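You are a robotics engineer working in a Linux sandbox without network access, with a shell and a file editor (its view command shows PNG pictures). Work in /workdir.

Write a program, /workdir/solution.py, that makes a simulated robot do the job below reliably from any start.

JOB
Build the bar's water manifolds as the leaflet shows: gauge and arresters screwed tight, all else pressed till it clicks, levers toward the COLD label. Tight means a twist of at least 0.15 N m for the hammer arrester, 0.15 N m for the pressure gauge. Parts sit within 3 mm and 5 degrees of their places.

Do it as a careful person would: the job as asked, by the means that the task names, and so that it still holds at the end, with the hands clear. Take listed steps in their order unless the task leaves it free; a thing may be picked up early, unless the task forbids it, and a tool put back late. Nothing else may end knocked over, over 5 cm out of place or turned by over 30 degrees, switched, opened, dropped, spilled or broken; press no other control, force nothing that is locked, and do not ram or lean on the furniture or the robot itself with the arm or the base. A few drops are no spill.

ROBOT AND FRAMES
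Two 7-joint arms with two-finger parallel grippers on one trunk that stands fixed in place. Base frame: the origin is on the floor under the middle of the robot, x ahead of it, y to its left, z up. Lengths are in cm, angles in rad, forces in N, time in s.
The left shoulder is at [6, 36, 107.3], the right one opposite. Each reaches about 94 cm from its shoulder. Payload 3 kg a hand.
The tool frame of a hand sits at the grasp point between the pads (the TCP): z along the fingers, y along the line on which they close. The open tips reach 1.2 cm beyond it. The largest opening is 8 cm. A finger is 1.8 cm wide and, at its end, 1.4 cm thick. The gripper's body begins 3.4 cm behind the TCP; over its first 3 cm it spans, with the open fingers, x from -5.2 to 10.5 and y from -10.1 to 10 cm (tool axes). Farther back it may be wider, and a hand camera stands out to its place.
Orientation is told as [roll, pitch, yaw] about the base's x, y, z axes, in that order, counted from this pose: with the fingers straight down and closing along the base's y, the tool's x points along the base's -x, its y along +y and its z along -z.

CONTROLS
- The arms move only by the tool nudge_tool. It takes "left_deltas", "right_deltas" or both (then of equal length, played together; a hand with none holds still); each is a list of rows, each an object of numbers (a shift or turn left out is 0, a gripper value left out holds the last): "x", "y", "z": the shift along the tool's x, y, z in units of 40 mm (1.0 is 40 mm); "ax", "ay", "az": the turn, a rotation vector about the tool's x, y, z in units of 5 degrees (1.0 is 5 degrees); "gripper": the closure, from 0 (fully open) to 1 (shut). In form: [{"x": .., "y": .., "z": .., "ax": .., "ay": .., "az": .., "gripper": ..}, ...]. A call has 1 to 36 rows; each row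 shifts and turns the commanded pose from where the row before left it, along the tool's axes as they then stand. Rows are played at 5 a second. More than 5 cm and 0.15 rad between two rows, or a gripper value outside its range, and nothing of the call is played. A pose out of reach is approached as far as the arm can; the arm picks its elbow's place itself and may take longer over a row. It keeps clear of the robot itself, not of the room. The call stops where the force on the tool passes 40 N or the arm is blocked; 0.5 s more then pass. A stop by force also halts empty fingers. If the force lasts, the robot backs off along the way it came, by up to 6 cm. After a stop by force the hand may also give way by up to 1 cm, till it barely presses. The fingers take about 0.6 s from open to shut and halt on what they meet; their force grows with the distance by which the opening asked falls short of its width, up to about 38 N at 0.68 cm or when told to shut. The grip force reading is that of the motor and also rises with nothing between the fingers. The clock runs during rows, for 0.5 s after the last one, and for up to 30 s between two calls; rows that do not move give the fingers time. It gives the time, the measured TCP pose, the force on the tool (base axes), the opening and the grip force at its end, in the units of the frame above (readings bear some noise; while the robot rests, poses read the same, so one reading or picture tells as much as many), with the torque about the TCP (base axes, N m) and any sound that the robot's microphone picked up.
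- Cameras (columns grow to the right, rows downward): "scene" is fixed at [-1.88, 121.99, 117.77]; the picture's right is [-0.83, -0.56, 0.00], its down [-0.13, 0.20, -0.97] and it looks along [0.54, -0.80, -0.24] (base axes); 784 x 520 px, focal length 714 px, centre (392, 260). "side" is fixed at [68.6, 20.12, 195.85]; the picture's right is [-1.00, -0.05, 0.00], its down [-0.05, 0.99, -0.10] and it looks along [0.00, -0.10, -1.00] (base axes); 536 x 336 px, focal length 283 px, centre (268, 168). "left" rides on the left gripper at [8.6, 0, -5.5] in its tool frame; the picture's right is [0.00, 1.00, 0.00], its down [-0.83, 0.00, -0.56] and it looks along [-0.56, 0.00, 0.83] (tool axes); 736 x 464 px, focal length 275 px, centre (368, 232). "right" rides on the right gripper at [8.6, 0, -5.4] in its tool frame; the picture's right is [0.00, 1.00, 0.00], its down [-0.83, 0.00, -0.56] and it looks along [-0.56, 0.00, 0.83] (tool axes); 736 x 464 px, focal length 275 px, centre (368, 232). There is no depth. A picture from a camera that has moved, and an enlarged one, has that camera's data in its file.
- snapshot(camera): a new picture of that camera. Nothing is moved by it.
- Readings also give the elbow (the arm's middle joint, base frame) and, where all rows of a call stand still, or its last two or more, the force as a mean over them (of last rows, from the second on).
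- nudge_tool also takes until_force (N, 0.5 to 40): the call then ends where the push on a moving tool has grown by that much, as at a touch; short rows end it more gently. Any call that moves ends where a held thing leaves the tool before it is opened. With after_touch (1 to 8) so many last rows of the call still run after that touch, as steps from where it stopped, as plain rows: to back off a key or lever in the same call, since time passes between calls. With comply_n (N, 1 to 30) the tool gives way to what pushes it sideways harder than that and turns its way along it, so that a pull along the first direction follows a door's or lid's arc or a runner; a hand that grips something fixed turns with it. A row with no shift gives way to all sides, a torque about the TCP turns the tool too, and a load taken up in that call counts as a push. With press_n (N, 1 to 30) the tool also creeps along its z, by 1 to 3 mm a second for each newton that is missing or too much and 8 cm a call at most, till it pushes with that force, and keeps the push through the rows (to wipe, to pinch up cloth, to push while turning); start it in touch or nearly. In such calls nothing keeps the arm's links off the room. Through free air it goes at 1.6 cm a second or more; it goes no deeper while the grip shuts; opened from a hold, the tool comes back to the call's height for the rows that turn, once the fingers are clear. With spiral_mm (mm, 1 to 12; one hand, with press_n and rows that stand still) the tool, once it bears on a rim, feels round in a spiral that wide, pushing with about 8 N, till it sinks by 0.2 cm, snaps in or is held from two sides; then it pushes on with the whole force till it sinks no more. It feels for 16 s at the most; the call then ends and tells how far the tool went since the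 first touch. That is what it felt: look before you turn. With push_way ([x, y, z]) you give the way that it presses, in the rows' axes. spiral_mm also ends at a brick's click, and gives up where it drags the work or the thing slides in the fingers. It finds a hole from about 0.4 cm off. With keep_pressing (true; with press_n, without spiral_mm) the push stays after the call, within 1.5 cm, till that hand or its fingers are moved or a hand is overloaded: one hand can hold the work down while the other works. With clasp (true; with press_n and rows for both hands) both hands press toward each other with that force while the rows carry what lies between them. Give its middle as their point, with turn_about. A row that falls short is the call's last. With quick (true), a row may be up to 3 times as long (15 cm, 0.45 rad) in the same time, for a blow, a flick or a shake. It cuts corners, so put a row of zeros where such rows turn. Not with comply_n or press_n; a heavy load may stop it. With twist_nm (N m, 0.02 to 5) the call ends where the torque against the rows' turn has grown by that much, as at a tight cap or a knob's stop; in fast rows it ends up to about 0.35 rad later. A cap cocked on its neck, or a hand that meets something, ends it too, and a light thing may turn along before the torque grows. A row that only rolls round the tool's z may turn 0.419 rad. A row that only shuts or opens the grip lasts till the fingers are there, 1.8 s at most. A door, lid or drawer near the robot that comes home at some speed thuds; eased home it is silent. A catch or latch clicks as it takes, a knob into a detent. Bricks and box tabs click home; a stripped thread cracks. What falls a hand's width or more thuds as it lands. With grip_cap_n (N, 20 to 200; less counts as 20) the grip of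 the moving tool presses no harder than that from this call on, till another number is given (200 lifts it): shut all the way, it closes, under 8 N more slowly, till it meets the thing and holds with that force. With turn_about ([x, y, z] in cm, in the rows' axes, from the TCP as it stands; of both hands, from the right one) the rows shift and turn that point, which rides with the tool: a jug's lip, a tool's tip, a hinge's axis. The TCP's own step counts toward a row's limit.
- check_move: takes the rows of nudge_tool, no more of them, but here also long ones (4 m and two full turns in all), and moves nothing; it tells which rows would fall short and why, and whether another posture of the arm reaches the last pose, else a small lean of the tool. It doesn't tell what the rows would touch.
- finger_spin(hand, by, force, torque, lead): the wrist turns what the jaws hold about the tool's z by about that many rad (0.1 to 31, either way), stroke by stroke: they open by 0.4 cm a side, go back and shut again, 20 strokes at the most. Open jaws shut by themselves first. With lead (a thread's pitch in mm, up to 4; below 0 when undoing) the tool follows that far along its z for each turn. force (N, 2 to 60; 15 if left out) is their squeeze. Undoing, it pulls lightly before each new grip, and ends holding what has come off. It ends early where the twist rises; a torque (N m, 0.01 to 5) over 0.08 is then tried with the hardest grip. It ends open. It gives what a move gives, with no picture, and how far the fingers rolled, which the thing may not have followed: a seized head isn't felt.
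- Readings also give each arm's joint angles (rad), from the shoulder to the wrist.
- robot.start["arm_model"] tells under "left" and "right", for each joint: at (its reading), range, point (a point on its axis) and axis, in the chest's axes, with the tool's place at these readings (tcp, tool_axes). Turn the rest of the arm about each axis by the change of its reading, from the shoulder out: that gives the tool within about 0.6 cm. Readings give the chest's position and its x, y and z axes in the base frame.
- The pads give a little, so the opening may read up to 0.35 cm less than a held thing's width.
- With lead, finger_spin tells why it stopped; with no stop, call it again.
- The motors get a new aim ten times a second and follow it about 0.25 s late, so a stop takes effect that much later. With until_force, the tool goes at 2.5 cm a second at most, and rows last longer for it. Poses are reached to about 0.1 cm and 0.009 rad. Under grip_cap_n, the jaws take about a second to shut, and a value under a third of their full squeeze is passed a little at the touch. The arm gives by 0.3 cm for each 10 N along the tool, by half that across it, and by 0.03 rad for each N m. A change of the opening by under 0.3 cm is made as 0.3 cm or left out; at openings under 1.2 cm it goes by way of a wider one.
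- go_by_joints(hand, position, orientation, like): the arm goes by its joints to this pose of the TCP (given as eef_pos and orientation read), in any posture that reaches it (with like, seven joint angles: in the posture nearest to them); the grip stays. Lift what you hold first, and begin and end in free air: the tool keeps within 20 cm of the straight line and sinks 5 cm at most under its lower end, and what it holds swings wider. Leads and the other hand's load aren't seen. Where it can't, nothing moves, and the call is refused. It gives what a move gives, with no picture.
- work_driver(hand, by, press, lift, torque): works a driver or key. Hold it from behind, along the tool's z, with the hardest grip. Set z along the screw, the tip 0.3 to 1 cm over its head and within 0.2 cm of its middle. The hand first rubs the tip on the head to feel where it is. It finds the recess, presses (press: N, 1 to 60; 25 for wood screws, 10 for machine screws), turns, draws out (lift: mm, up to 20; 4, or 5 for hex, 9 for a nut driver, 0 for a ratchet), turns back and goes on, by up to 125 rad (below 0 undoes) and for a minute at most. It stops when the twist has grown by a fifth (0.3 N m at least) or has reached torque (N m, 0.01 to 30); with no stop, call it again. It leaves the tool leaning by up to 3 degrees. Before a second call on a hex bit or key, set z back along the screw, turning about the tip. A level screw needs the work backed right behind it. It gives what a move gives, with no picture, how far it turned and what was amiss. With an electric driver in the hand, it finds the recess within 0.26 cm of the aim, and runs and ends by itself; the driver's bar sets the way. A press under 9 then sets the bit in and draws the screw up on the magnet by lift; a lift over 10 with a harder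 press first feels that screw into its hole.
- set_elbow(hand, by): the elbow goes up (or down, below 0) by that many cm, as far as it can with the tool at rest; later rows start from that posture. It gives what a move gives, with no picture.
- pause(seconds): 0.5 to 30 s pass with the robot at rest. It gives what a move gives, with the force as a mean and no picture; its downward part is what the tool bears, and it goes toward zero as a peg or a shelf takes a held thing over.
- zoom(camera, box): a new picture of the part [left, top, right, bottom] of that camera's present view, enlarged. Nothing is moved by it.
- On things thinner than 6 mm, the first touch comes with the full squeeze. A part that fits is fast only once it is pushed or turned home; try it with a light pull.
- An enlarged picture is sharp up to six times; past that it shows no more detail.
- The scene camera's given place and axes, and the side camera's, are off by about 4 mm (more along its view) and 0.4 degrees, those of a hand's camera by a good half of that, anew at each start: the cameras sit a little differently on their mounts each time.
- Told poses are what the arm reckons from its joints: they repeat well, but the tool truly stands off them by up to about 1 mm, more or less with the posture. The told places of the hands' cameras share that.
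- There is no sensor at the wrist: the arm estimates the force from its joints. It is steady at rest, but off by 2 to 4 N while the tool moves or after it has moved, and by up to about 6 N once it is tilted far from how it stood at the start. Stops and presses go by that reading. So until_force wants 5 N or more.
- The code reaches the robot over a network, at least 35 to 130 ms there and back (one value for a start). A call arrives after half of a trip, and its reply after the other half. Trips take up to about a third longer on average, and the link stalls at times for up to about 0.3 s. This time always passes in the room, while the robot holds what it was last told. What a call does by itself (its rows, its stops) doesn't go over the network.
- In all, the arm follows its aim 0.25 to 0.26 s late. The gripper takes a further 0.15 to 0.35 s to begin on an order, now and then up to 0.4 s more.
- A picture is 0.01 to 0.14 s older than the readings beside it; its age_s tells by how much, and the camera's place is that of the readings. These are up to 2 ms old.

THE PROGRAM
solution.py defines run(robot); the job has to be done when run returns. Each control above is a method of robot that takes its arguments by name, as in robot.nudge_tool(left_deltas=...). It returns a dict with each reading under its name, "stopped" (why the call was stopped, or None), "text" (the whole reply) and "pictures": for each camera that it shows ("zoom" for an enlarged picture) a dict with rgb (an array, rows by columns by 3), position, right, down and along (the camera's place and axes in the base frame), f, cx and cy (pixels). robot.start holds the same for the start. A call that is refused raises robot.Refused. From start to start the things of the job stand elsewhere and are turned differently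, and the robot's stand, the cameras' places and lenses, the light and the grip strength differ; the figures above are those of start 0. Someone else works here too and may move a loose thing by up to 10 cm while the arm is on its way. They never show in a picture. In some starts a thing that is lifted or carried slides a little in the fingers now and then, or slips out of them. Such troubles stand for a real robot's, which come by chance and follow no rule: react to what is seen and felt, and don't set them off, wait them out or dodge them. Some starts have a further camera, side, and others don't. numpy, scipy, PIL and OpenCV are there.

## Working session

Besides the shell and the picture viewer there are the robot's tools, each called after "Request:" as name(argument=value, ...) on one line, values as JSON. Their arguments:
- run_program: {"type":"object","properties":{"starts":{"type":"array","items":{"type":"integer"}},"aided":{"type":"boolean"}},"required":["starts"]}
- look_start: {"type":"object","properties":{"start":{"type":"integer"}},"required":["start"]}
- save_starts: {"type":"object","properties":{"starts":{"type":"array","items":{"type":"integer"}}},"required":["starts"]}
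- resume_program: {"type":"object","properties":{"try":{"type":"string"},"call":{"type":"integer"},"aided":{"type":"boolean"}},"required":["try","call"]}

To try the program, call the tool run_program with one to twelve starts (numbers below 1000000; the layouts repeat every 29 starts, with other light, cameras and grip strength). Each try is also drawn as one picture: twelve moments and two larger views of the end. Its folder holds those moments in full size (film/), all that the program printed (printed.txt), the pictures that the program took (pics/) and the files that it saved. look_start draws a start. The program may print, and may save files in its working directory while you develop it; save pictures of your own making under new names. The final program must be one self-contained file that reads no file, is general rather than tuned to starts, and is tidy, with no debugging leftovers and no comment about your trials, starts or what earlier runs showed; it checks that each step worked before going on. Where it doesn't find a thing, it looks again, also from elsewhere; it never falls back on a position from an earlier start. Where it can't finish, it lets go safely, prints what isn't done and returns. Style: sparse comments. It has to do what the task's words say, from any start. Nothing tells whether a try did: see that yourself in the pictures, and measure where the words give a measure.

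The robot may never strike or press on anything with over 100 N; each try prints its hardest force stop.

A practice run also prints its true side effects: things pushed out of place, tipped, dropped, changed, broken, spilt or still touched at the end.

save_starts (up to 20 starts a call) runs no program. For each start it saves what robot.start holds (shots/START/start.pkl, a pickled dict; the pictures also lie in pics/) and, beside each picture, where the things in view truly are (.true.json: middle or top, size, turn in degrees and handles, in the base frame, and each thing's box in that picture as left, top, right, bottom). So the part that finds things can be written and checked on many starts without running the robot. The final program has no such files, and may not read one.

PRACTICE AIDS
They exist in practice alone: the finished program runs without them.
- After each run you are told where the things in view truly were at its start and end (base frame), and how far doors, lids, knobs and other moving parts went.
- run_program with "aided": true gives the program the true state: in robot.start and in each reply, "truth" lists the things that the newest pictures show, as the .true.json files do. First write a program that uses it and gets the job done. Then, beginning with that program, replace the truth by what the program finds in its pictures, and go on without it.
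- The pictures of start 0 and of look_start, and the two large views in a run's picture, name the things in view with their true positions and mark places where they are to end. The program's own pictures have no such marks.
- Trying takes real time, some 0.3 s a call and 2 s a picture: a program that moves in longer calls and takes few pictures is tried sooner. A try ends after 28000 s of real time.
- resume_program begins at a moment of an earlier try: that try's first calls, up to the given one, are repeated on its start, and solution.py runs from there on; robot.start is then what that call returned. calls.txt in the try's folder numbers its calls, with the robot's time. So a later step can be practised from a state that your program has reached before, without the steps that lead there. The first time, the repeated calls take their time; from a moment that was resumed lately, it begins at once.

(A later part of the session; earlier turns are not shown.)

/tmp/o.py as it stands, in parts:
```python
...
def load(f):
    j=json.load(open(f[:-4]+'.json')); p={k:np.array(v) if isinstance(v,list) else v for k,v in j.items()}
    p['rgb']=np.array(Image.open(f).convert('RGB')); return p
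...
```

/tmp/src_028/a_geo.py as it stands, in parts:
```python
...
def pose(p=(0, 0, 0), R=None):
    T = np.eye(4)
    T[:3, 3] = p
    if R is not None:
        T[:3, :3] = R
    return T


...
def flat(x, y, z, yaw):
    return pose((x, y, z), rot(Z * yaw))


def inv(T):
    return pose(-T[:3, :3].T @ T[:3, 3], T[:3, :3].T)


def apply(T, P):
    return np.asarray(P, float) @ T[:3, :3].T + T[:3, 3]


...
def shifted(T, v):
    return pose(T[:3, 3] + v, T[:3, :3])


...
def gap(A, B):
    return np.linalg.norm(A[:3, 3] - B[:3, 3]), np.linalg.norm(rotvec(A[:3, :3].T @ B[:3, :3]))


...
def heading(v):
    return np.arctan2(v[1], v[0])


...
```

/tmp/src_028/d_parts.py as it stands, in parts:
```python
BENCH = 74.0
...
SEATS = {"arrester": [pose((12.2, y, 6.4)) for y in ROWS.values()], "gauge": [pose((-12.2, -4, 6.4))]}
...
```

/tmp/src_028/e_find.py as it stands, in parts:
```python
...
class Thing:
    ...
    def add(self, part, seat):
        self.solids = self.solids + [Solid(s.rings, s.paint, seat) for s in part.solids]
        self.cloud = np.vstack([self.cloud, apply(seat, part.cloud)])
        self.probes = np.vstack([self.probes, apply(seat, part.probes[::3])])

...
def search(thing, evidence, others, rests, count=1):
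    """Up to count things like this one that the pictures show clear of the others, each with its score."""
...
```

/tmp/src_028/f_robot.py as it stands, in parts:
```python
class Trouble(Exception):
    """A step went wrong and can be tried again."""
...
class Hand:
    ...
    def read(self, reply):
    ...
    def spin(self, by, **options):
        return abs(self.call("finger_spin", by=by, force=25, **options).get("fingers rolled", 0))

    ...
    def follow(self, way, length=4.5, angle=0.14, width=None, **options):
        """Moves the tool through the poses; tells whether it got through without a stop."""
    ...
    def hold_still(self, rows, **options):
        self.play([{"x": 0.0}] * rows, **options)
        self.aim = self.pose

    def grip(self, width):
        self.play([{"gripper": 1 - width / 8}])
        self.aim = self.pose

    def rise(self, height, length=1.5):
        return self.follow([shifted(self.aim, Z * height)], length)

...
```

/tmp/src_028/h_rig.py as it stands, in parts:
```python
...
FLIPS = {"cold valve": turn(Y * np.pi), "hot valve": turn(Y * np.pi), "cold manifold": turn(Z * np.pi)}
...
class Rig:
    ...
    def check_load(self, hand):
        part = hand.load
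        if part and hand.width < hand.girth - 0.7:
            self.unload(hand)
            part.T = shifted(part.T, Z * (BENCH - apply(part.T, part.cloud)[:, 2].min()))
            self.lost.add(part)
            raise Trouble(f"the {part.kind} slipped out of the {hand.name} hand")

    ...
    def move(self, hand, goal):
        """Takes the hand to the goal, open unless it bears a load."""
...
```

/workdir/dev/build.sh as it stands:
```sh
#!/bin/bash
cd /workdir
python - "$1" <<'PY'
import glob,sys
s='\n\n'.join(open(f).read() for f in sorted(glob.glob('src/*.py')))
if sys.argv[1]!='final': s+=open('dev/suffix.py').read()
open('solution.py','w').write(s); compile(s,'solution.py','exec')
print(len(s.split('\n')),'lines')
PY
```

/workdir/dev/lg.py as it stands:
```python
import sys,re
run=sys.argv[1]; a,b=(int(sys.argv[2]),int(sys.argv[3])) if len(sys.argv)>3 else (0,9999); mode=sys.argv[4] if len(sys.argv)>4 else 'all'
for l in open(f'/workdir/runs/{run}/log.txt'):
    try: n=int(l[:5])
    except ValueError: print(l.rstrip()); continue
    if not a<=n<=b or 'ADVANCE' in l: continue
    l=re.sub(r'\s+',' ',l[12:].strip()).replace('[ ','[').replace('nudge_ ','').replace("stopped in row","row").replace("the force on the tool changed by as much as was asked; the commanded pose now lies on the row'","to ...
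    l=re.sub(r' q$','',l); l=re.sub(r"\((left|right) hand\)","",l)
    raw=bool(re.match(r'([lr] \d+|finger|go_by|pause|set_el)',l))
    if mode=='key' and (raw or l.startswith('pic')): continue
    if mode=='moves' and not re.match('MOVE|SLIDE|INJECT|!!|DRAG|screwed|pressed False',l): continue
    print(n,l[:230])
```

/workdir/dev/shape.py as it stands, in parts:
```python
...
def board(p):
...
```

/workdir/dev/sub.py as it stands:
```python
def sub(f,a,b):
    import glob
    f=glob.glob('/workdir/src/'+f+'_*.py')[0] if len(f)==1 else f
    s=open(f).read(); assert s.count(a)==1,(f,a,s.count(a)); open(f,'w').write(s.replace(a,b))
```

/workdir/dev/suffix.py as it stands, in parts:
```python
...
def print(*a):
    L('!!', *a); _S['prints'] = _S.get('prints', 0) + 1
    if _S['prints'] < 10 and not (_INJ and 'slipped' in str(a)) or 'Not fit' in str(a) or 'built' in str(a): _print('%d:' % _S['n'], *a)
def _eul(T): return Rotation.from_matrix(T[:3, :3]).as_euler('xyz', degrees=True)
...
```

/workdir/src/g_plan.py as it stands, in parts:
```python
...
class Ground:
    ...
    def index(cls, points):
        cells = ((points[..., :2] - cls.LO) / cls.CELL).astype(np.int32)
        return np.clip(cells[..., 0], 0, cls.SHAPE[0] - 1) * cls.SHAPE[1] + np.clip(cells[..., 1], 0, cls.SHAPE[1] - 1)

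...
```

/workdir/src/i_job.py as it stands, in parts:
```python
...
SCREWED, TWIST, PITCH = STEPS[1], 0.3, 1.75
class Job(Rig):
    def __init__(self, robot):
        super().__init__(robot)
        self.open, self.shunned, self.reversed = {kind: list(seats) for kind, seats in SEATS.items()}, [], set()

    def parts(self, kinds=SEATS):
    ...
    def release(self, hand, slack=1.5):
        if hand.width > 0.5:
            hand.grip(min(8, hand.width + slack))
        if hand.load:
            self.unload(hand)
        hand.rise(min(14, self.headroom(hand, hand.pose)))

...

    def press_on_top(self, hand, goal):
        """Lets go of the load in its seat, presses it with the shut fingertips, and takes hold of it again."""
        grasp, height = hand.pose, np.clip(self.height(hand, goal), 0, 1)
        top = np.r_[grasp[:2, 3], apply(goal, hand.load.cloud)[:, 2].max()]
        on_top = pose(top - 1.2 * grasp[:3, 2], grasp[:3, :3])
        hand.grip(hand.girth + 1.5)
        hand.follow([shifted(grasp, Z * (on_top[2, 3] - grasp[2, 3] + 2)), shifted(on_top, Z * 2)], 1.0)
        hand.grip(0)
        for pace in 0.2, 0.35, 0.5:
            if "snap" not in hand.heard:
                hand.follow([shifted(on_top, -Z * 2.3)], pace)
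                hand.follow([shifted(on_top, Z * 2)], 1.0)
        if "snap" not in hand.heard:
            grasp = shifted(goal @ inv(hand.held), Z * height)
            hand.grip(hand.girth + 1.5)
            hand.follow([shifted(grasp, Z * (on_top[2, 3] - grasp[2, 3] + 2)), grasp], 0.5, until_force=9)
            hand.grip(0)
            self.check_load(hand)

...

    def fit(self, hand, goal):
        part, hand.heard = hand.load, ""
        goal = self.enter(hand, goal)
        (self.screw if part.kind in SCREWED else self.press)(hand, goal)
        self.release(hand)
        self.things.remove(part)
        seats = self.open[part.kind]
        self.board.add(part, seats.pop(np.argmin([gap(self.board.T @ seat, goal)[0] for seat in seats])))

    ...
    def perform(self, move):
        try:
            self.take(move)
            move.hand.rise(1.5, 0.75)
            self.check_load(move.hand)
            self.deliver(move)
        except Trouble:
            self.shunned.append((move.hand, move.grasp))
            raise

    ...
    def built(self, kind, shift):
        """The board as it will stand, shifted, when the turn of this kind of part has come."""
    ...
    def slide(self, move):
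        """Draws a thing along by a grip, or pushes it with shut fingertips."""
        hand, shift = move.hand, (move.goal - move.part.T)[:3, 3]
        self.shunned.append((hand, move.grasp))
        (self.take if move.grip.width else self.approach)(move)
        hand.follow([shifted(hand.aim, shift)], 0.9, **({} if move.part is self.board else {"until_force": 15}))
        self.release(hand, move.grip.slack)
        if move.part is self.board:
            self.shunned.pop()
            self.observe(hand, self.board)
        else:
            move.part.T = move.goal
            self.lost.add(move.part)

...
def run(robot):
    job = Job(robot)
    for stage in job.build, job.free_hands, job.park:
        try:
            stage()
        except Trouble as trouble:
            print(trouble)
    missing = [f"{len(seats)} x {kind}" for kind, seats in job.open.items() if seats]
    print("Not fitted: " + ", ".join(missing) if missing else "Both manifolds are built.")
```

```bash
cd /workdir && python dev/press.py 'runs/02[2-9]*/log.txt' manifold | cut -c1-170;  python dev/press.py 'runs/02[2-9]*/log.txt' stub | cut -c1-170; python dev/lg.py 029_start35 36 50 all | cut -c1-160
```

```text
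023_start6   42  h 0.17   81.28(2,12) 81.11(5,18) 81.11(8,23) pressed False height -0.02
023_start7   55  h 0.23   81.41(3,12) 81.39(6,18) 81.13(8,23) pressed False height -0.07
025_start7   67  h 0.08   81.20(4,13) 81.19(6,18) 81.03(7,25) 84.50(1,-3)  to go the other way round
025_start9   70  h 0.13   81.23(7,13) 81.21(9,18) 80.97(6,24) 84.43(1,-3)  to go the other way round
026_start0   41  h 0.09   83.36(7,13) 83.20(8,18) 82.86(8,21) 86.27(1,-4)  to go the other way round
026_start14   92  h 0.14 spiral  81.23(7,12) 81.07(7,18) 81.07(9,23) 84.61(2,-6)  to go the other way round
026_start21   58  h 0.14   81.26(7,12) 81.25(8,17) 80.90(11,23) 84.46(1,-3)  to go the other way round
028_start14   87  h 0.21   81.26(4,12) 81.08(7,15) 81.08(12,26) 84.37(0,-4)  to go the other way round
028_start38   73  h 0.11   83.33(3,13) 83.25(5,17) 82.85(7,24) 86.10(2,-4)  to go the other way round
029_start35   42  h 0.15   81.28(5,12) 81.06(7,16) 81.06(11,25) 84.31(1,-5)  to go the other way round
029_start36   70  h 0.11 spiral  81.21(4,12) 81.17(5,18) 81.07(10,25) 84.42(0,-4)  to go the other way round
58 plain ok; heights [0.07 0.09 0.13 0.15 0.18 0.21 0.27] presses [ 0  7 28 23] spiral 1.0 [0.2]
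022_start1  467  h 1.73 spiral  93.83(2,26) 93.83(1,29) 93.83(2,32) 93.80(2,36) pressed False height 1.30
022_start1  504  h 1.74 spiral  93.59(0,27) 93.58(2,28) 93.57(2,30) 93.55(3,32) pressed False height -1.26
129 plain ok; heights [-0.06  0.06  0.13  0.18  0.24  0.35  0.53] presses [ 0 23 73 33] spiral 5.0 [-0.06  0.08  0.2   0.09 -0.06]
36 r 9 {uf: 9} [59.39, -6.71, 79.36] F [0.0, -0.6, -1.1] w 3.08 q [0.3 0.62 0.2 1.97 -0.21 0.56 0.65]
37 r 1 [59.39, -6.73, 79.36] F [0.0, -0.9, -1.1] w 1.6
38 r 2 [59.37, -6.68, 80.91] F [0.3, -1.1, -6.1] w 1.6
39 r 10 [69.37, -6.03, 83.36] F [-0.6, -0.2, -3.9] w 1.6 q [0.29 0.77 0.19 1.57 -0.19 0.82 0.56]
40 pic 16 right
40 in hand 0.74x466 [-0.01 0.05 -0.01] [0.08 -0.25 0.2 ] TRUE [0.12 -0.02 0.02] tilt 0/1
40 locate board [1.15] [73.31 -6.04 74.93] moved [-0.02 0. 0. ] 0.0 TRUE [0.09 -0.04 0.05] tilt 0/0
41 r 4 {uf: 10} [69.34, -6.1, 82.34] F [-0.5, -0.7, -4.1] w 1.6
42 r 10 {uf: 6} [69.32, -6.06, 81.29] F [0.4, 0.2, -3.9] w 1.6 q [0.28 0.81 0.19 1.56 -0.18 0.79 0.55] STOP row 10 : touchs line, as far along as
42 lower: height 0.15
42 entered: height 0.15 off [0.02 -0. ]
43 r 5 {'press_n': 16, 'push_way': [-0.0, -0.0, 1.0]} [69.39, -6.02, 81.28] F [-4.2, -2.3, 12.1] w 1.6
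44 r 5 {'press_n': 22, 'push_way': [-0.0, -0.0, 1.0]} [69.46, -6.0, 81.06] F [-6.3, -2.8, 15.6] w 1.6
45 r 5 {'press_n': 28, 'push_way': [0.0, -0.0, 1.0]} [69.47, -5.99, 81.06] F [-10.1, -4.9, 24.9] w 1.6
46 r 8 [69.39, -6.12, 84.31] F [1.2, 0.8, -5.4] w 1.6
46 !! the cold manifold has to go the other way round
47 r 14 [55.96, -26.02, 80.84] F [1.8, 0.2, -4.6] w 1.6 q [-0.02 0.39 0.2 2.35 -0.18 0.42 0.06]
48 pic 17 right
48 in hand 0.65x465 [0.01 -0. -0.04] [-0.32 -0.4 0.06] TRUE [0.06 -0.06 0.09] tilt 0/1
49 r 4 {uf: 10} [56.06, -26.05, 79.98] F [0.3, 0.0, -5.0] w 1.6
50 r 7 {uf: 5} [56.02, -26.06, 79.23] F [0.9, 1.2, -5.9] w 1.6 q STOP row 7 : touchs line, as far along as t
50 lower: height -0.07
```

```bash
cd /workdir && python dev/lg.py 029_start40 105 215 all | grep -v "^[0-9]* pic" | awk '{ if ($0 ~ /uf: 6|lower: height/) {n++; if (n>6) next}; if ($0 ~ /^[0-9]+ [lr] [0-9]+ /&& n>6) next; print }' | cut -c1-170 | head -60
```

```text
105 l 1 [63.49, -8.08, 85.19] F [-0.6, 0.2, -1.9] w 4.44
106 l 3 {uf: 10} [63.25, -7.94, 85.08] F [1.0, -0.7, -1.2] w 4.44
107 l 14 {uf: 6} [63.25, -7.93, 84.68] F [0.6, 0.1, 1.8] w 4.44 q [0.28 0.88 0.49 1.44 -0.48 0.95 -0.7 ] STOP row 4 : touchs line, as far along as th
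107 lower: height 1.58
108 l 1 [63.24, -7.89, 85.15] F [-0.2, 0.5, -1.4] w 4.44
109 l 3 {uf: 10} [63.57, -7.92, 85.1] F [0.9, 1.1, -1.2] w 4.44
110 l 14 {uf: 6} [63.57, -7.92, 84.68] F [1.4, 0.3, 0.9] w 4.44 q [0.28 0.89 0.49 1.42 -0.48 0.95 -0.71] STOP row 5 : touchs line, as far along as th
110 lower: height 1.58
111 l 1 [63.57, -7.9, 85.15] F [1.3, -0.3, -1.9] w 4.44
112 l 3 {uf: 10} [63.3, -8.15, 85.12] F [0.1, -0.1, -1.1] w 4.44
113 l 14 {uf: 6} [63.34, -8.12, 84.67] F [0.1, -0.8, 1.6] w 4.44 q [0.29 0.88 0.49 1.43 -0.48 0.95 -0.7 ] STOP row 4 : touchs line, as far along as th
113 lower: height 1.57
114 l 1 [63.31, -8.12, 85.16] F [-0.3, 0.4, -0.8] w 4.44
115 l 3 {uf: 10} [63.3, -7.75, 85.12] F [0.0, -0.7, -0.9] w 4.44
149 in hand 0.49x110 0.58x105 0.61x105 0.04x135 0.14x138 [0.07 0.01 0.02] [-0.33 -0.79 -0.01] TRUE none
149 locate board [1.0] [59.82 5.14 75.9 ] moved [-0.22 0.13 0. ] 0.8 TRUE [0.17 0.05 0.28] tilt 0/0
197 !! the gauge does not enter its seat
199 in hand 0.46x112 0.56x108 0.59x108 0.02x143 0.07x137 [0.03 -0. 0.02] [-0.36 -0.82 -0.08] TRUE none
203 MOVE left gauge [74.08 28.07 76.25] -> [63.04 -7.73 80.18] lean 0>0 skew 0 cost 0.0
205 locate gauge [1.17] [73.93 27.81 76.25] moved [-0.15 -0.26 0. ] 0.0 TRUE none
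211 in hand 0.58x116 0.28x131 [0.01 0.03 0.01] [-0.32 -0.07 0. ] TRUE none
211 locate board [1.03] [59.63 5.46 75.9 ] moved [-0.19 0.32 0. ] 0.1 TRUE [0.05 -0.07 0.28] tilt 0/0
213 entered: height 0.90 off [-0.04 -0.06]
214 finger l 0 {'by': 31, 'force': 25, 'torque': 0.3, 'lead': 1.75} [62.98, -7.51, 83.73] F [-0.1, -1.9, 0.9] w 6.96 q {'fingers rolled': 17.628, 'strokes': 6}
215 finger l 0 {'by': 31, 'force': 25, 'torque': 0.3, 'lead': 1.75} [62.78, -7.48, 83.7] F [0.2, 0.9, 0.3] w 6.89 q {'fingers rolled': 7.226, 'strokes': 5} STOP the twist
215 screwed height 0.60
```

```bash
cd /workdir && python dev/lg.py 029_start40 74 103 all | grep -v "^[0-9]* pic" | cut -c1-170;  python dev/lg.py 029_start40 203 217 all | grep -v "^[0-9]* pic" | cut -c1-200; for r in runs/029*; do grep -A22 "MOVE.*gauge" $r/log.txt | grep -E "fingers rolled|screwed" | sed -E "s/.*'fingers rolled': ([0-9.]+).*/\1/; s/.*screwed//" | tr '\n' ' '; echo; done
```

```text
74 l 3 [67.92, 10.2, 84.65] F [0.2, -0.6, -1.1] w 3.07
74 DRAG [-12. 0. 0.]
74 SLIDE right board [71.92 5.12 76.13] by [-12. 0.] w 1.6 lean 0
75 l 29 [61.82, 63.91, 107.1] F [0.2, -0.7, 0.9] w 7.97 q [-0.54 0.23 0.08 1.77 -0.02 1.15 -0.44]
76 r 27 [67.65, 4.68, 86.03] F [0.2, -1.0, -0.1] w 7.99 q [0.49 0.85 0.13 1.34 -0.12 0.96 -2.49]
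77 locate board [1.22] [71.96 5.22 76.13] moved [0.04 0.1 0. ] 0.0 TRUE [0.1 -0.02 0.05] tilt 0/0
78 r 4 [67.94, 4.67, 85.15] F [-0.2, -0.8, 0.0] w 3.02
79 r 9 {uf: 9} [67.85, 4.72, 81.1] F [1.1, -0.3, -1.4] w 3.02 q [0.49 0.93 0.13 1.33 -0.13 0.89 -2.48]
80 r 1 [67.85, 4.71, 81.13] F [0.2, -0.9, -0.7] w 1.58
81 r 14 [55.99, 4.56, 80.91] F [2.8, -1.1, -0.8] w 1.58 q [0.55 0.66 0.14 1.84 -0.14 0.65 -2.36]
82 r 1 [55.96, 4.55, 80.91] F [-0.7, 0.3, -0.8] w 3.07
83 r 3 [55.78, 4.64, 85.53] F [-1.3, 2.1, -1.2] w 3.07
84 locate board [1.1] [60.38 5.06 75.9 ] moved [0.24 0.05 0. ] 0.1 TRUE [0.08 -0.06 0.28] tilt 0/0
84 MOVE left gauge [52.65 -19.93 76.25] -> [64.06 -7.69 80.18] lean 0>0 skew 0 cost 0.0
85 r 27 [62.13, -64.32, 106.5] F [0.4, 1.0, -1.7] w 7.99 q [0.02 0.29 -0.54 1.75 0.17 1.15 -0.58]
86 l 26 [52.8, -19.97, 81.81] F [0.6, -0.2, 0.5] w 7.97 q [0.52 0.95 0.48 1.38 -0.49 0.93 -0.35]
87 locate gauge [1.11] [52.68 -19.99 76.25] moved [0.02 -0.06 0. ] 0.0 TRUE none
88 l 4 [52.75, -19.93, 80.9] F [0.0, -0.6, 0.1] w 5.98
89 l 9 {uf: 9} [52.63, -19.97, 76.9] F [0.7, 0.9, 0.8] w 5.98 q [0.54 1.04 0.45 1.35 -0.51 0.87 -0.35]
90 l 1 [52.62, -19.95, 76.81] F [1.4, 0.3, -0.3] w 4.46
91 l 2 [52.66, -19.92, 78.35] F [1.0, -0.7, -2.5] w 4.46
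92 l 11 [64.01, -7.64, 85.79] F [0.9, -0.1, -0.9] w 4.46 q [0.26 0.88 0.52 1.42 -0.48 0.97 -0.69]
93 in hand 0.58x113 0.58x116 [-0.02 0.02 -0.02] [0.35 -0.02 0.02] TRUE none
93 locate board [1.05] [60.23 4.94 75.9 ] moved [-0.16 -0.12 0. ] 0.0 TRUE [0.23 0.06 0.28] tilt 0/0
94 l 4 {uf: 10} [63.92, -7.73, 84.94] F [-0.2, 0.3, 1.1] w 4.46
95 l 13 {uf: 6} [64.0, -7.73, 84.09] F [2.1, 1.0, 1.2] w 4.44 q [0.27 0.9 0.5 1.42 -0.49 0.94 -0.69] STOP row 8 : touchs line, as far along as th
95 lower: height 1.02
96 l 3 {'press_n': 9, 'spiral_mm': 4, 'push_way': [0.0, -0.01, 1.0]} [63.83, -7.84, 84.09] F [-0.7, -2.8, 7.6] w 4.44 q {'the left tool went since the first touch': [-0.1
97 l 2 [63.85, -7.62, 86.07] F [-0.5, 0.2, -0.6] w 4.44
98 l 2 [63.9, -7.82, 85.94] F [0.4, 0.2, 0.0] w 4.44
99 in hand 0.56x112 0.58x106 [0.17 0.01 0.04] [-0.16 -0.39 -0.15] TRUE none
99 locate board [1.03] [60.03 5.01 75.9 ] moved [-0.21 0.07 0. ] 1.2 TRUE [0.25 0.09 0.28] tilt 0/0
100 l 5 {uf: 10} [63.42, -7.91, 84.8] F [0.4, -1.4, -0.3] w 4.44
101 l 13 {uf: 6} [63.45, -7.91, 84.68] F [-0.3, -1.2, 0.2] w 4.44 q [0.28 0.88 0.5 1.43 -0.48 0.95 -0.7 ] STOP row 4 : touchs line, as far along as th
101 lower: height 1.58
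102 l 1 [63.45, -7.87, 85.18] F [0.6, -0.9, -0.9] w 4.44
103 l 3 {uf: 10} [63.43, -8.04, 85.02] F [0.6, 0.4, -0.1] w 4.44
203 l 3 [73.98, 27.87, 81.69] F [0.4, 0.4, -1.7] w 5.9
203 MOVE left gauge [74.08 28.07 76.25] -> [63.04 -7.73 80.18] lean 0>0 skew 0 cost 0.0
204 l 20 [74.11, 28.05, 81.89] F [0.0, 0.2, 0.4] w 7.99 q [0.18 0.75 -0.07 1.64 0.06 0.76 0.88]
205 locate gauge [1.17] [73.93 27.81 76.25] moved [-0.15 -0.26 0. ] 0.0 TRUE none
206 l 4 [73.93, 27.79, 80.89] F [1.0, -0.1, 0.3] w 6.0
207 l 9 {uf: 9} [73.95, 27.78, 76.88] F [0.0, 0.0, 1.3] w 6.0 q [0.17 0.84 -0.06 1.62 0.07 0.68 0.86]
208 l 1 [73.94, 27.78, 76.88] F [-0.1, 0.2, 1.4] w 4.61
209 l 2 [73.91, 27.78, 78.4] F [1.4, -0.4, -1.6] w 4.61
210 l 19 [62.94, -7.77, 85.85] F [2.2, -0.3, -1.1] w 4.61 q [0.67 0.78 -0.02 1.47 0.01 0.9 1.39]
211 in hand 0.58x116 0.28x131 [0.01 0.03 0.01] [-0.32 -0.07 0. ] TRUE none
211 locate board [1.03] [59.63 5.46 75.9 ] moved [-0.19 0.32 0. ] 0.1 TRUE [0.05 -0.07 0.28] tilt 0/0
212 l 4 {uf: 10} [62.82, -7.5, 84.88] F [0.8, 0.0, -0.6] w 4.61
213 l 13 {uf: 6} [62.8, -7.49, 84.0] F [1.3, -1.7, 0.0] w 4.61 q [0.67 0.79 -0.02 1.5 0.02 0.84 1.38] STOP row 7 : touchs line, as far along as th
213 lower: height 0.90
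213 entered: height 0.90 off [-0.04 -0.06]
214 finger l 0 {'by': 31, 'force': 25, 'torque': 0.3, 'lead': 1.75} [62.98, -7.51, 83.73] F [-0.1, -1.9, 0.9] w 6.96 q {'fingers rolled': 17.628, 'strokes': 6}
215 finger l 0 {'by': 31, 'force': 25, 'torque': 0.3, 'lead': 1.75} [62.78, -7.48, 83.7] F [0.2, 0.9, 0.3] w 6.89 q {'fingers rolled': 7.226, 'strokes': 5} STOP the twist at the wrist rose to the torq
215 screwed height 0.60
216 l 1 [62.78, -7.48, 83.7] F [0.1, 1.0, 0.2] w 7.97
217 l 3 [62.81, -7.5, 88.28] F [1.1, 0.1, -1.5] w 7.97
217 MOVE right arrester [54.49 -31.92 75.28] -> [66. -30. 74.] lean 36>54 skew 0 cost 3.5
19.373 5.445  height 0.04 
16.755 8.116  height 0.25 
18.675 6.545  height -0.09 
19.024 6.615  height 0.35 
17.279 7.679  height 0.28 
19.722 5.463  height 0.13 
18.675 6.528  height -0.14 
17.628 7.226  height 0.60 
```

```bash
cd /workdir && cat > dev/slips2.py <<'E'
import glob,re,sys
for f in sorted(glob.glob(sys.argv[1])):
    L=open(f).read().split('\n'); inj=False
    for i,l in enumerate(L):
        x=re.search(r'MOVE (\w+) (?:cold |hot )?(\w+) \[(.*?)\].*(lean.*)',l)
        if x: mv=x; inj=False; k=i
        if 'INJECT' in l: inj=True
        if re.search(r'!! the .* slipped',l) and not inj:
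            calls=[c for c in L[k:i] if 'nudge_' in c]
            ws=[re.search(r' w (\S+)',c)[1] for c in calls]
            c=calls[-1]; st=re.search(r'row (\d+)',c)
            print(f.split('/')[1],l[:5],mv[2],'z',mv[3].split()[-1],mv[4],'w',' '.join(ws[-4:]),'rows',re.search(r'nudge_ \w (\d+)',c)[1],'stop',st and st[1])
E
python dev/slips2.py 'runs/02[2-9]*/log.txt'
```

```text
022_start10  181  valve z 77.05 lean 0>0 skew 0 cost 0.3 w 3.99 3.99 2.51 1.52 rows 4 stop None
022_start10  249  valve z 75.18 lean 0>0 skew 0 cost 4.8 w 3.99 2.39 2.39 0.0 rows 15 stop 4
022_start2  124  arrester z 78.05 lean 0>0 skew 0 cost 0.0 w 3.99 2.55 2.55 0.0 rows 12 stop 6
023_start4  108  arrester z 75.28 lean 18>72 skew 0 cost 6.6 w 3.98 2.5 2.5 0.0 rows 24 stop 19
023_start4  240  valve z 75.18 lean 36>54 skew 0 cost 4.1 w 4.0 2.4 2.4 0.0 rows 30 stop 4
023_start4  399  valve z 75.18 lean 24>66 skew 0 cost 4.9 w 3.98 2.38 2.52 0.0 rows 36 stop 1
023_start6  347  valve z 75.18 lean 0>0 skew 0 cost 5.6 w 7.6 6.1 6.1 1.09 rows 10 stop 4
025_start9  102  manifold z 75.8 lean 42>48 skew 0 cost 5.4 w 3.09 3.09 1.57 0.0 rows 4 stop 4
025_start9  163  arrester z 77.93 lean 0>0 skew 0 cost 0.0 w 3.99 3.99 2.54 0.0 rows 4 stop 4
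025_start9  340  arrester z 77.93 lean 0>0 skew 0 cost 0.1 w 2.54 2.54 2.54 0.0 rows 12 stop None
026_start0  137  gauge z 76.25 lean 0>0 skew 0 cost 0.0 w 5.97 4.53 4.53 3.52 rows 16 stop 3
026_start0  195  arrester z 75.28 lean 36>54 skew 0 cost 3.0 w 4.0 2.49 2.48 0.0 rows 33 stop 29
026_start22   54  manifold z 76.47 lean 0>0 skew 0 cost 0.0 w 3.08 1.6 1.6 0.0 rows 10 stop 5
026_start3   39  valve z 75.18 lean 30>30 skew 0 cost 9.2 w 7.6 6.08 6.08 0.0 rows 36 stop 11
026_start38   53  valve z 75.18 lean 40>40 skew 0 cost 11.1 w 7.59 6.1 6.1 0.0 rows 36 stop 25
028_start22  176  arrester z 75.28 lean 18>72 skew 0 cost 6.1 w 3.98 2.5 2.5 0.0 rows 17 stop 8
028_start3  129  arrester z 75.28 lean 30>60 skew 0 cost 3.9 w 4.06 2.5 2.5 0.0 rows 36 stop 36
028_start3  305  valve z 76.01 lean 9>13 skew 0 cost 8.5 w 4.0 4.0 2.42 0.0 rows 4 stop 4
028_start3  319  valve z 76.09 lean 21>8 skew 0 cost 8.5 w 3.95 2.41 2.41 0.0 rows 21 stop 20
028_start3  374  valve z 77.05 lean 0>0 skew 0 cost 0.7 w 3.98 2.5 2.5 0.0 rows 33 stop 16
028_start38  487  valve z 75.18 lean 0>0 skew 0 cost 5.8 w 4.0 2.38 2.38 0.0 rows 5 stop 5
029_start31  257  valve z 77.05 lean 0>0 skew 0 cost 0.5 w 3.99 2.51 2.51 0.0 rows 23 stop 9
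029_start31  274  valve z 75.18 lean 18>72 skew 0 cost 5.4 w 3.99 2.38 2.38 0.0 rows 18 stop 18
029_start31  366  valve z 75.18 lean 0>0 skew 0 cost 5.8 w 3.99 2.38 2.38 0.0 rows 5 stop 5
029_start33  263  valve z 75.18 lean 36>54 skew 0 cost 3.6 w 4.0 4.0 2.38 0.0 rows 2 stop 2
029_start33  278  valve z 75.18 lean 30>60 skew 0 cost 4.8 w 3.98 2.38 2.38 0.0 rows 36 stop 8
029_start33  341  valve z 75.18 lean 0>0 skew 0 cost 4.7 w 4.0 2.38 2.38 0.0 rows 6 stop 6
029_start35  343  valve z 75.18 lean 42>48 skew 0 cost 4.9 w 4.02 4.02 2.38 0.0 rows 2 stop 2
029_start35  441  stub z 79.2 lean 0>0 skew 0 cost 0.0 w 3.35 1.83 1.83 0.0 rows 19 stop 4
029_start36  185  arrester z 78.12 lean 0>0 skew 0 cost 0.1 w 4.0 2.55 2.55 0.0 rows 22 stop 17
029_start40  321  valve z 75.18 lean 36>54 skew 0 cost 3.4 w 4.01 2.38 2.38 0.0 rows 22 stop 15
029_start40  405  valve z 77.05 lean 0>0 skew 0 cost 0.2 w 3.96 2.5 2.5 0.0 rows 36 stop 6
```

```bash
cd /workdir && for a in "029_start31 359 367" "029_start33 335 342" "028_start38 481 488" "029_start33 258 264" "029_start35 338 344"; do echo == $a; python dev/lg.py $a all | grep -v "^[0-9]* pic" | cut -c1-150; done
```

```text
== 029_start31 359 367
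359 l 4 [64.26, -11.59, 89.98] F [-1.1, 0.0, -0.9] w 3.99
359 MOVE left hot valve [61.86 19.03 75.18] -> [57.87 25.77 75.25] lean 0>0 skew 0 cost 5.8
360 l 16 [59.32, 20.15, 80.41] F [-1.3, 0.1, -0.3] w 7.99 q [-0.19 0.54 0.45 2.17 -0.45 0.53 0.1 ]
361 locate hot valve [1.09] [61.72 18.73 75.18] moved [-0.15 -0.3 0. ] 1.4 TRUE [0.01 -0.13 0. ] tilt 90/90
362 l 4 [59.09, 19.95, 79.33] F [-1.1, -0.7, -1.4] w 3.99
363 l 9 {uf: 9} [59.16, 19.94, 75.39] F [-0.4, -1.0, 0.0] w 3.99 q [-0.12 0.65 0.36 2.13 -0.53 0.44 0.14]
364 l 1 [59.16, 19.95, 75.38] F [0.0, -0.8, -0.2] w 2.38
365 l 2 [59.13, 19.95, 76.89] F [-0.8, 0.1, -1.8] w 2.38
366 l 5 [55.42, 27.17, 77.02] F [0.0, -0.7, -1.5] w 0.0 q STOP row 5 : the held thing left the tool; the commanded pose is now the measured one
366 !! the hot valve slipped out of the left hand
367 l 3 [55.43, 27.15, 81.53] F [-0.5, 1.0, -1.1] w 0.0
== 029_start33 335 342
335 l 15 [49.74, 28.25, 80.18] F [0.2, 1.0, -0.5] w 8.01 q [-0.03 0.29 0.17 2.57 -0.18 0.29 -0.15]
336 locate hot valve [1.11] [52.49 27.25 75.18] moved [0.04 0.04 0. ] 0.5 TRUE [0.06 -0.06 0. ] tilt 90/90
337 l 4 [49.85, 28.22, 79.4] F [0.6, 1.0, 0.4] w 4.0
338 l 9 {uf: 9} [49.89, 28.2, 75.49] F [0.3, 1.4, -0.6] w 4.0 q [0.02 0.44 0.11 2.52 -0.23 0.18 -0.11]
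339 l 1 [49.89, 28.17, 75.5] F [0.1, 1.0, -0.5] w 2.38
340 l 2 [49.8, 28.26, 76.94] F [-0.8, 0.7, -2.8] w 2.38
341 l 6 [61.77, 31.31, 77.68] F [0.3, 1.2, 1.1] w 0.0 q STOP row 6 : the held thing left the tool; the commanded pose is now the measured one
341 !! the hot valve slipped out of the left hand
342 l 3 [61.76, 31.29, 82.13] F [0.9, 0.1, -1.1] w 0.0
== 028_start38 481 488
481 r 13 [47.64, -19.58, 80.43] F [2.1, 1.0, 0.0] w 8.01 q [-0.71 0.55 0.95 2.48 -0.96 0.54 0.98]
482 locate hot valve [1.16] [50.58 -19.06 75.18] moved [0.03 -0. 0. ] 0.3 TRUE [-0.16 0.02 0. ] tilt 90/90
483 r 4 [47.78, -19.57, 79.34] F [-0.1, -0.7, 3.1] w 4.0
484 r 9 {uf: 9} [47.78, -19.57, 75.36] F [-0.1, 0.2, 1.0] w 4.0 q [-0.57 0.67 0.77 2.41 -1.15 0.49 1.11]
485 r 1 [47.79, -19.58, 75.36] F [-0.2, -0.1, 1.2] w 2.38
486 r 4 [47.76, -19.54, 78.89] F [0.5, -1.9, -1.8] w 2.38
487 r 5 [55.13, -26.3, 78.43] F [0.5, 0.4, -1.4] w 0.0 q STOP row 5 : the held thing left the tool; the commanded pose is now the measured one
487 !! the hot valve slipped out of the right hand
488 r 3 [55.12, -26.29, 82.92] F [0.5, -1.0, -1.1] w 0.0
== 029_start33 258 264
258 l 17 [69.04, 46.2, 80.66] F [-0.1, 0.4, -1.4] w 8.01 q [0.33 1.11 -0.63 1.19 0.24 1.54 -0.64]
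259 locate hot valve [1.19] [66.17 47.66 75.18] moved [0.02 -0.07 0. ] 0.4 TRUE [0.1 0.03 0. ] tilt 90/90
260 l 4 [69.13, 46.21, 79.73] F [-2.2, 1.6, 0.2] w 4.0
261 l 9 {uf: 9} [69.14, 46.16, 75.69] F [-0.5, 0.7, 0.3] w 4.0 q [0.29 1.2 -0.59 1.14 0.26 1.48 -0.61]
262 l 1 [69.15, 46.16, 75.69] F [-0.2, 0.8, 0.4] w 2.38
263 l 2 [69.1, 46.18, 77.19] F [-0.6, 0.2, 0.1] w 0.0 q STOP row 2 : the held thing left the tool; the commanded pose is now the measured one
263 !! the hot valve slipped out of the left hand
264 l 3 [69.13, 46.16, 81.67] F [-0.7, 2.7, -1.9] w 0.0
== 029_start35 338 344
338 l 17 [55.02, 20.56, 80.72] F [-3.0, 1.5, 1.0] w 8.0 q [0.21 0.4 0.16 2.36 -1.79 0.61 -0.61]
339 locate hot valve [1.15] [58. 21.97 75.18] moved [0. -0.05 0. ] 0.2 TRUE [0.03 -0.08 0. ] tilt 90/90
340 l 4 [55.04, 20.56, 79.76] F [-2.2, 0.9, 0.1] w 4.02
341 l 9 {uf: 9} [55.03, 20.57, 75.7] F [-2.1, -0.6, 1.3] w 4.02 q [0.23 0.54 0.15 2.29 -1.89 0.65 -0.49]
342 l 1 [55.03, 20.59, 75.71] F [-2.2, -0.2, 1.7] w 2.38
343 l 2 [55.09, 20.55, 77.93] F [-2.1, 1.3, 1.6] w 0.0 q STOP row 2 : the held thing left the tool; the commanded pose is now the measured one
343 !! the hot valve slipped out of the left hand
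344 l 3 [55.14, 20.58, 82.31] F [-2.5, 1.4, 0.3] w 0.0
```

```bash
cd /workdir && cat > /tmp/e.py <<'E'
exec(open('/workdir/dev/sub.py').read())
s=open('src/i_job.py').read()
a=s.index("    def press_on_top("); b=s.index("    def fit(self")
new='''    def lift(self, hand, height):
        """Lifts the load bit by bit; tells whether it came free. One that holds fast is set back."""
        start = hand.pose
        for _ in range(10):
            if hand.pose[2, 3] < start[2, 3] + height - 0.3:
                hand.rise(0.75)
                self.check_load(hand)
                if hand.force[2] < -14:
                    hand.follow([start])
                    return False
        return True

    def press_on_top(self, hand, goal):
        """Lets go of the load in its seat and presses it with the shut fingertips; without a click, takes it again."""
        grasp, height = goal @ inv(hand.held), np.clip(self.height(hand, goal), 0, 1)
        top = np.r_[grasp[:2, 3], apply(goal, hand.load.cloud)[:, 2].max()]
        on_top = pose(top - 1.2 * grasp[:3, 2], grasp[:3, :3])
        over_grasp = shifted(grasp, Z * (on_top[2, 3] - grasp[2, 3] + 2))
        hand.grip(hand.girth + 1.5)
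        hand.follow([over_grasp], 1.0)
        hand.follow([shifted(on_top, Z * 2)], 1.0)
        hand.grip(0)
        for pace in 0.2, 0.35, 0.5:
            if "snap" not in hand.heard:
                hand.follow([shifted(on_top, -Z * 2.3)], pace)
                hand.follow([shifted(on_top, Z * 2)], 1.0)
        if "snap" not in hand.heard:
            hand.grip(hand.girth + 1.5)
            hand.follow([over_grasp, shifted(grasp, Z * height)], 0.5, until_force=9)
            hand.grip(0)
            self.check_load(hand)

    def press(self, hand, goal):
        """Presses the load home, harder and harder, and tells whether it clicked; one that stays loose is taken off."""
        part = hand.load
        may_be_reversed = part.kind in FLIPS and part not in self.reversed and self.height(hand, goal) < 0.35
        for force in 16, 22, 28:
            if "snap" not in hand.heard:
                hand.hold_still(5, press_n=force, push_way=(-hand.pose[2, :3]).tolist())
                self.check_load(hand)
        for attempt in range(4):
            if "snap" not in hand.heard and (attempt or not may_be_reversed):
                self.press_on_top(hand, goal)
            if "snap" in hand.heard:
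                return True
            if self.lift(hand, 3):
                if part.kind not in FLIPS:
                    raise Trouble(f"the {part.kind} did not click")
                hand.held = hand.held @ FLIPS[part.kind]
                self.reversed.add(part)
                raise Trouble(f"the {part.kind} has to go the other way round")
        return False

    def screw(self, hand, goal):
        """Screws the load down its thread and tells whether it got tight; one that jams early is taken off."""
        part = hand.load
        centred = shifted(hand.pose, ((hand.pose @ hand.held)[:3, 3] - hand.pose[:3, 3]) * (1, 1, 0))
        if gap(hand.pose, centred)[0] > 0.15:
            hand.held = inv(centred) @ hand.pose @ hand.held
            hand.grip(hand.girth + 0.5)
            hand.follow([centred])
        for _ in range(2):
            rolled = 0
            for _ in range(4):
                rolled += hand.spin(31, torque=TWIST, lead=PITCH)
                if hand.stopped:
                    break
            if "twist" in (hand.stopped or "") and rolled > 12:
                return True
            if hand.width > hand.girth - 0.7:
                hand.spin(-min(31, rolled + 3), lead=-PITCH)
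                hand.grip(0)
            if self.lift(hand, 3):
                raise Trouble(f"the {part.kind} did not get tight")
        return False

'''
s=s[:a]+new+s[b:]
open('src/i_job.py','w').write(s)
sub('i', """        (self.screw if part.kind in SCREWED else self.press)(hand, goal)
""", """        if not (self.screw if part.kind in SCREWED else self.press)(hand, goal):
            self.flaws.append(f"one {part.kind} is stuck in its seat, but not home")
""")
sub('i', """        self.open, self.shunned, self.reversed = {kind: list(seats) for kind, seats in SEATS.items()}, [], set()
""", """        self.open = {kind: list(seats) for kind, seats in SEATS.items()}
        self.shunned, self.reversed, self.flaws = [], set(), []
""")
sub('i', """            move.hand.rise(1.5, 0.75)
            self.check_load(move.hand)
""", """            if not self.lift(move.hand, 1.5):
                self.release(move.hand, move.grip.slack)
                raise Trouble(f"the {move.part.kind} is caught on something")
""")
sub('i', """            self.shunned.pop()
            self.observe""", """            self.shunned.pop()
            self.board.T = flat(*self.board.T[:2, 3], BENCH, heading(self.board.T[:3, 0]))
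            self.observe""")
sub('i', """    missing = [f"{len(seats)} x {kind}" for kind, seats in job.open.items() if seats]
    print("Not fitted: " + ", ".join(missing) if missing else "Both manifolds are built.")""",
"""    flaws = job.flaws + [f"{len(seats)} x {kind} not fitted" for kind, seats in job.open.items() if seats]
    print("Not done: " + "; ".join(flaws) if flaws else "Both manifolds are built.")""")
sub('dev/suffix.py', "'Not fit' in str(a)", "'Not done' in str(a)")
E
python /tmp/e.py && dev/build.sh; grep -h "screwed" runs/02[5-9]*/log.txt | wc -l; for r in runs/029*; do grep -E "fingers rolled|screwed" $r/log.txt | sed -E "s/.*'fingers rolled': ([0-9.]+).*/\1/; s/.*screwed height/|/" | tr '\n' ' '; echo; done
```

```text
2121 lines
57
19.373 5.445 | 0.04 20.246 4.817 | 0.20 15.882 8.587 | 0.31 
16.755 8.116 | 0.25 18.151 6.789 | 0.16 18.326 6.772 | 0.19 
18.675 6.545 | -0.09 18.675 6.353 | 0.21 16.406 8.587 | -0.01 
19.024 6.615 | 0.35 17.453 7.243 | 0.11 18.326 6.789 | 0.02 
17.279 7.679 | 0.28 16.232 8.57 | -0.02 16.406 8.395 | 0.05 
18.85 6.528 | 0.12 19.722 5.463 | 0.13 19.722 5.428 | 0.21 
18.675 6.528 | -0.14 16.232 8.587 | -0.03 16.581 8.587 | 0.08 
17.628 7.226 | 0.60 17.977 7.051 | 0.44 19.548 5.428 | 0.19 
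```

```bash
cd /workdir && cat > /tmp/f.py <<'E'
import glob,re,collections,numpy as np
d=collections.defaultdict(list)
for f in sorted(glob.glob('runs/02[5-9]*/log.txt')):
    L=open(f).read().split('\n')
    for i,l in enumerate(L):
        x=re.search(r'MOVE \w+ (?:cold |hot )?(\w+)',l)
        if x: fam=x[1]
        if "{'until_force': 9}" in l and 'nudge_' in L[i+2] and re.search(r'nudge_ \w [24] ',L[i+2]):
            d[fam].append(eval(re.search(r' F (\[.*?\])',L[i+2])[1])[2])
for k,v in d.items(): print(k,len(v),np.sort(v)[:6],max(v))
E
python /tmp/f.py
```

```text
arrester 103 [-5.4 -5.  -4.2 -4.1 -3.8 -3.8] 1.3
manifold 80 [-6.8 -6.7 -6.3 -6.1 -6.  -6. ] 0.5
valve 264 [-5.6 -5.4 -5.2 -5.1 -5.  -5. ] 1.8
gauge 27 [-3.7 -3.6 -2.9 -2.7 -2.5 -2.5] 1.3
stub 106 [-4.7 -4.5 -3.8 -3.6 -3.5 -3.4] 2.2
```

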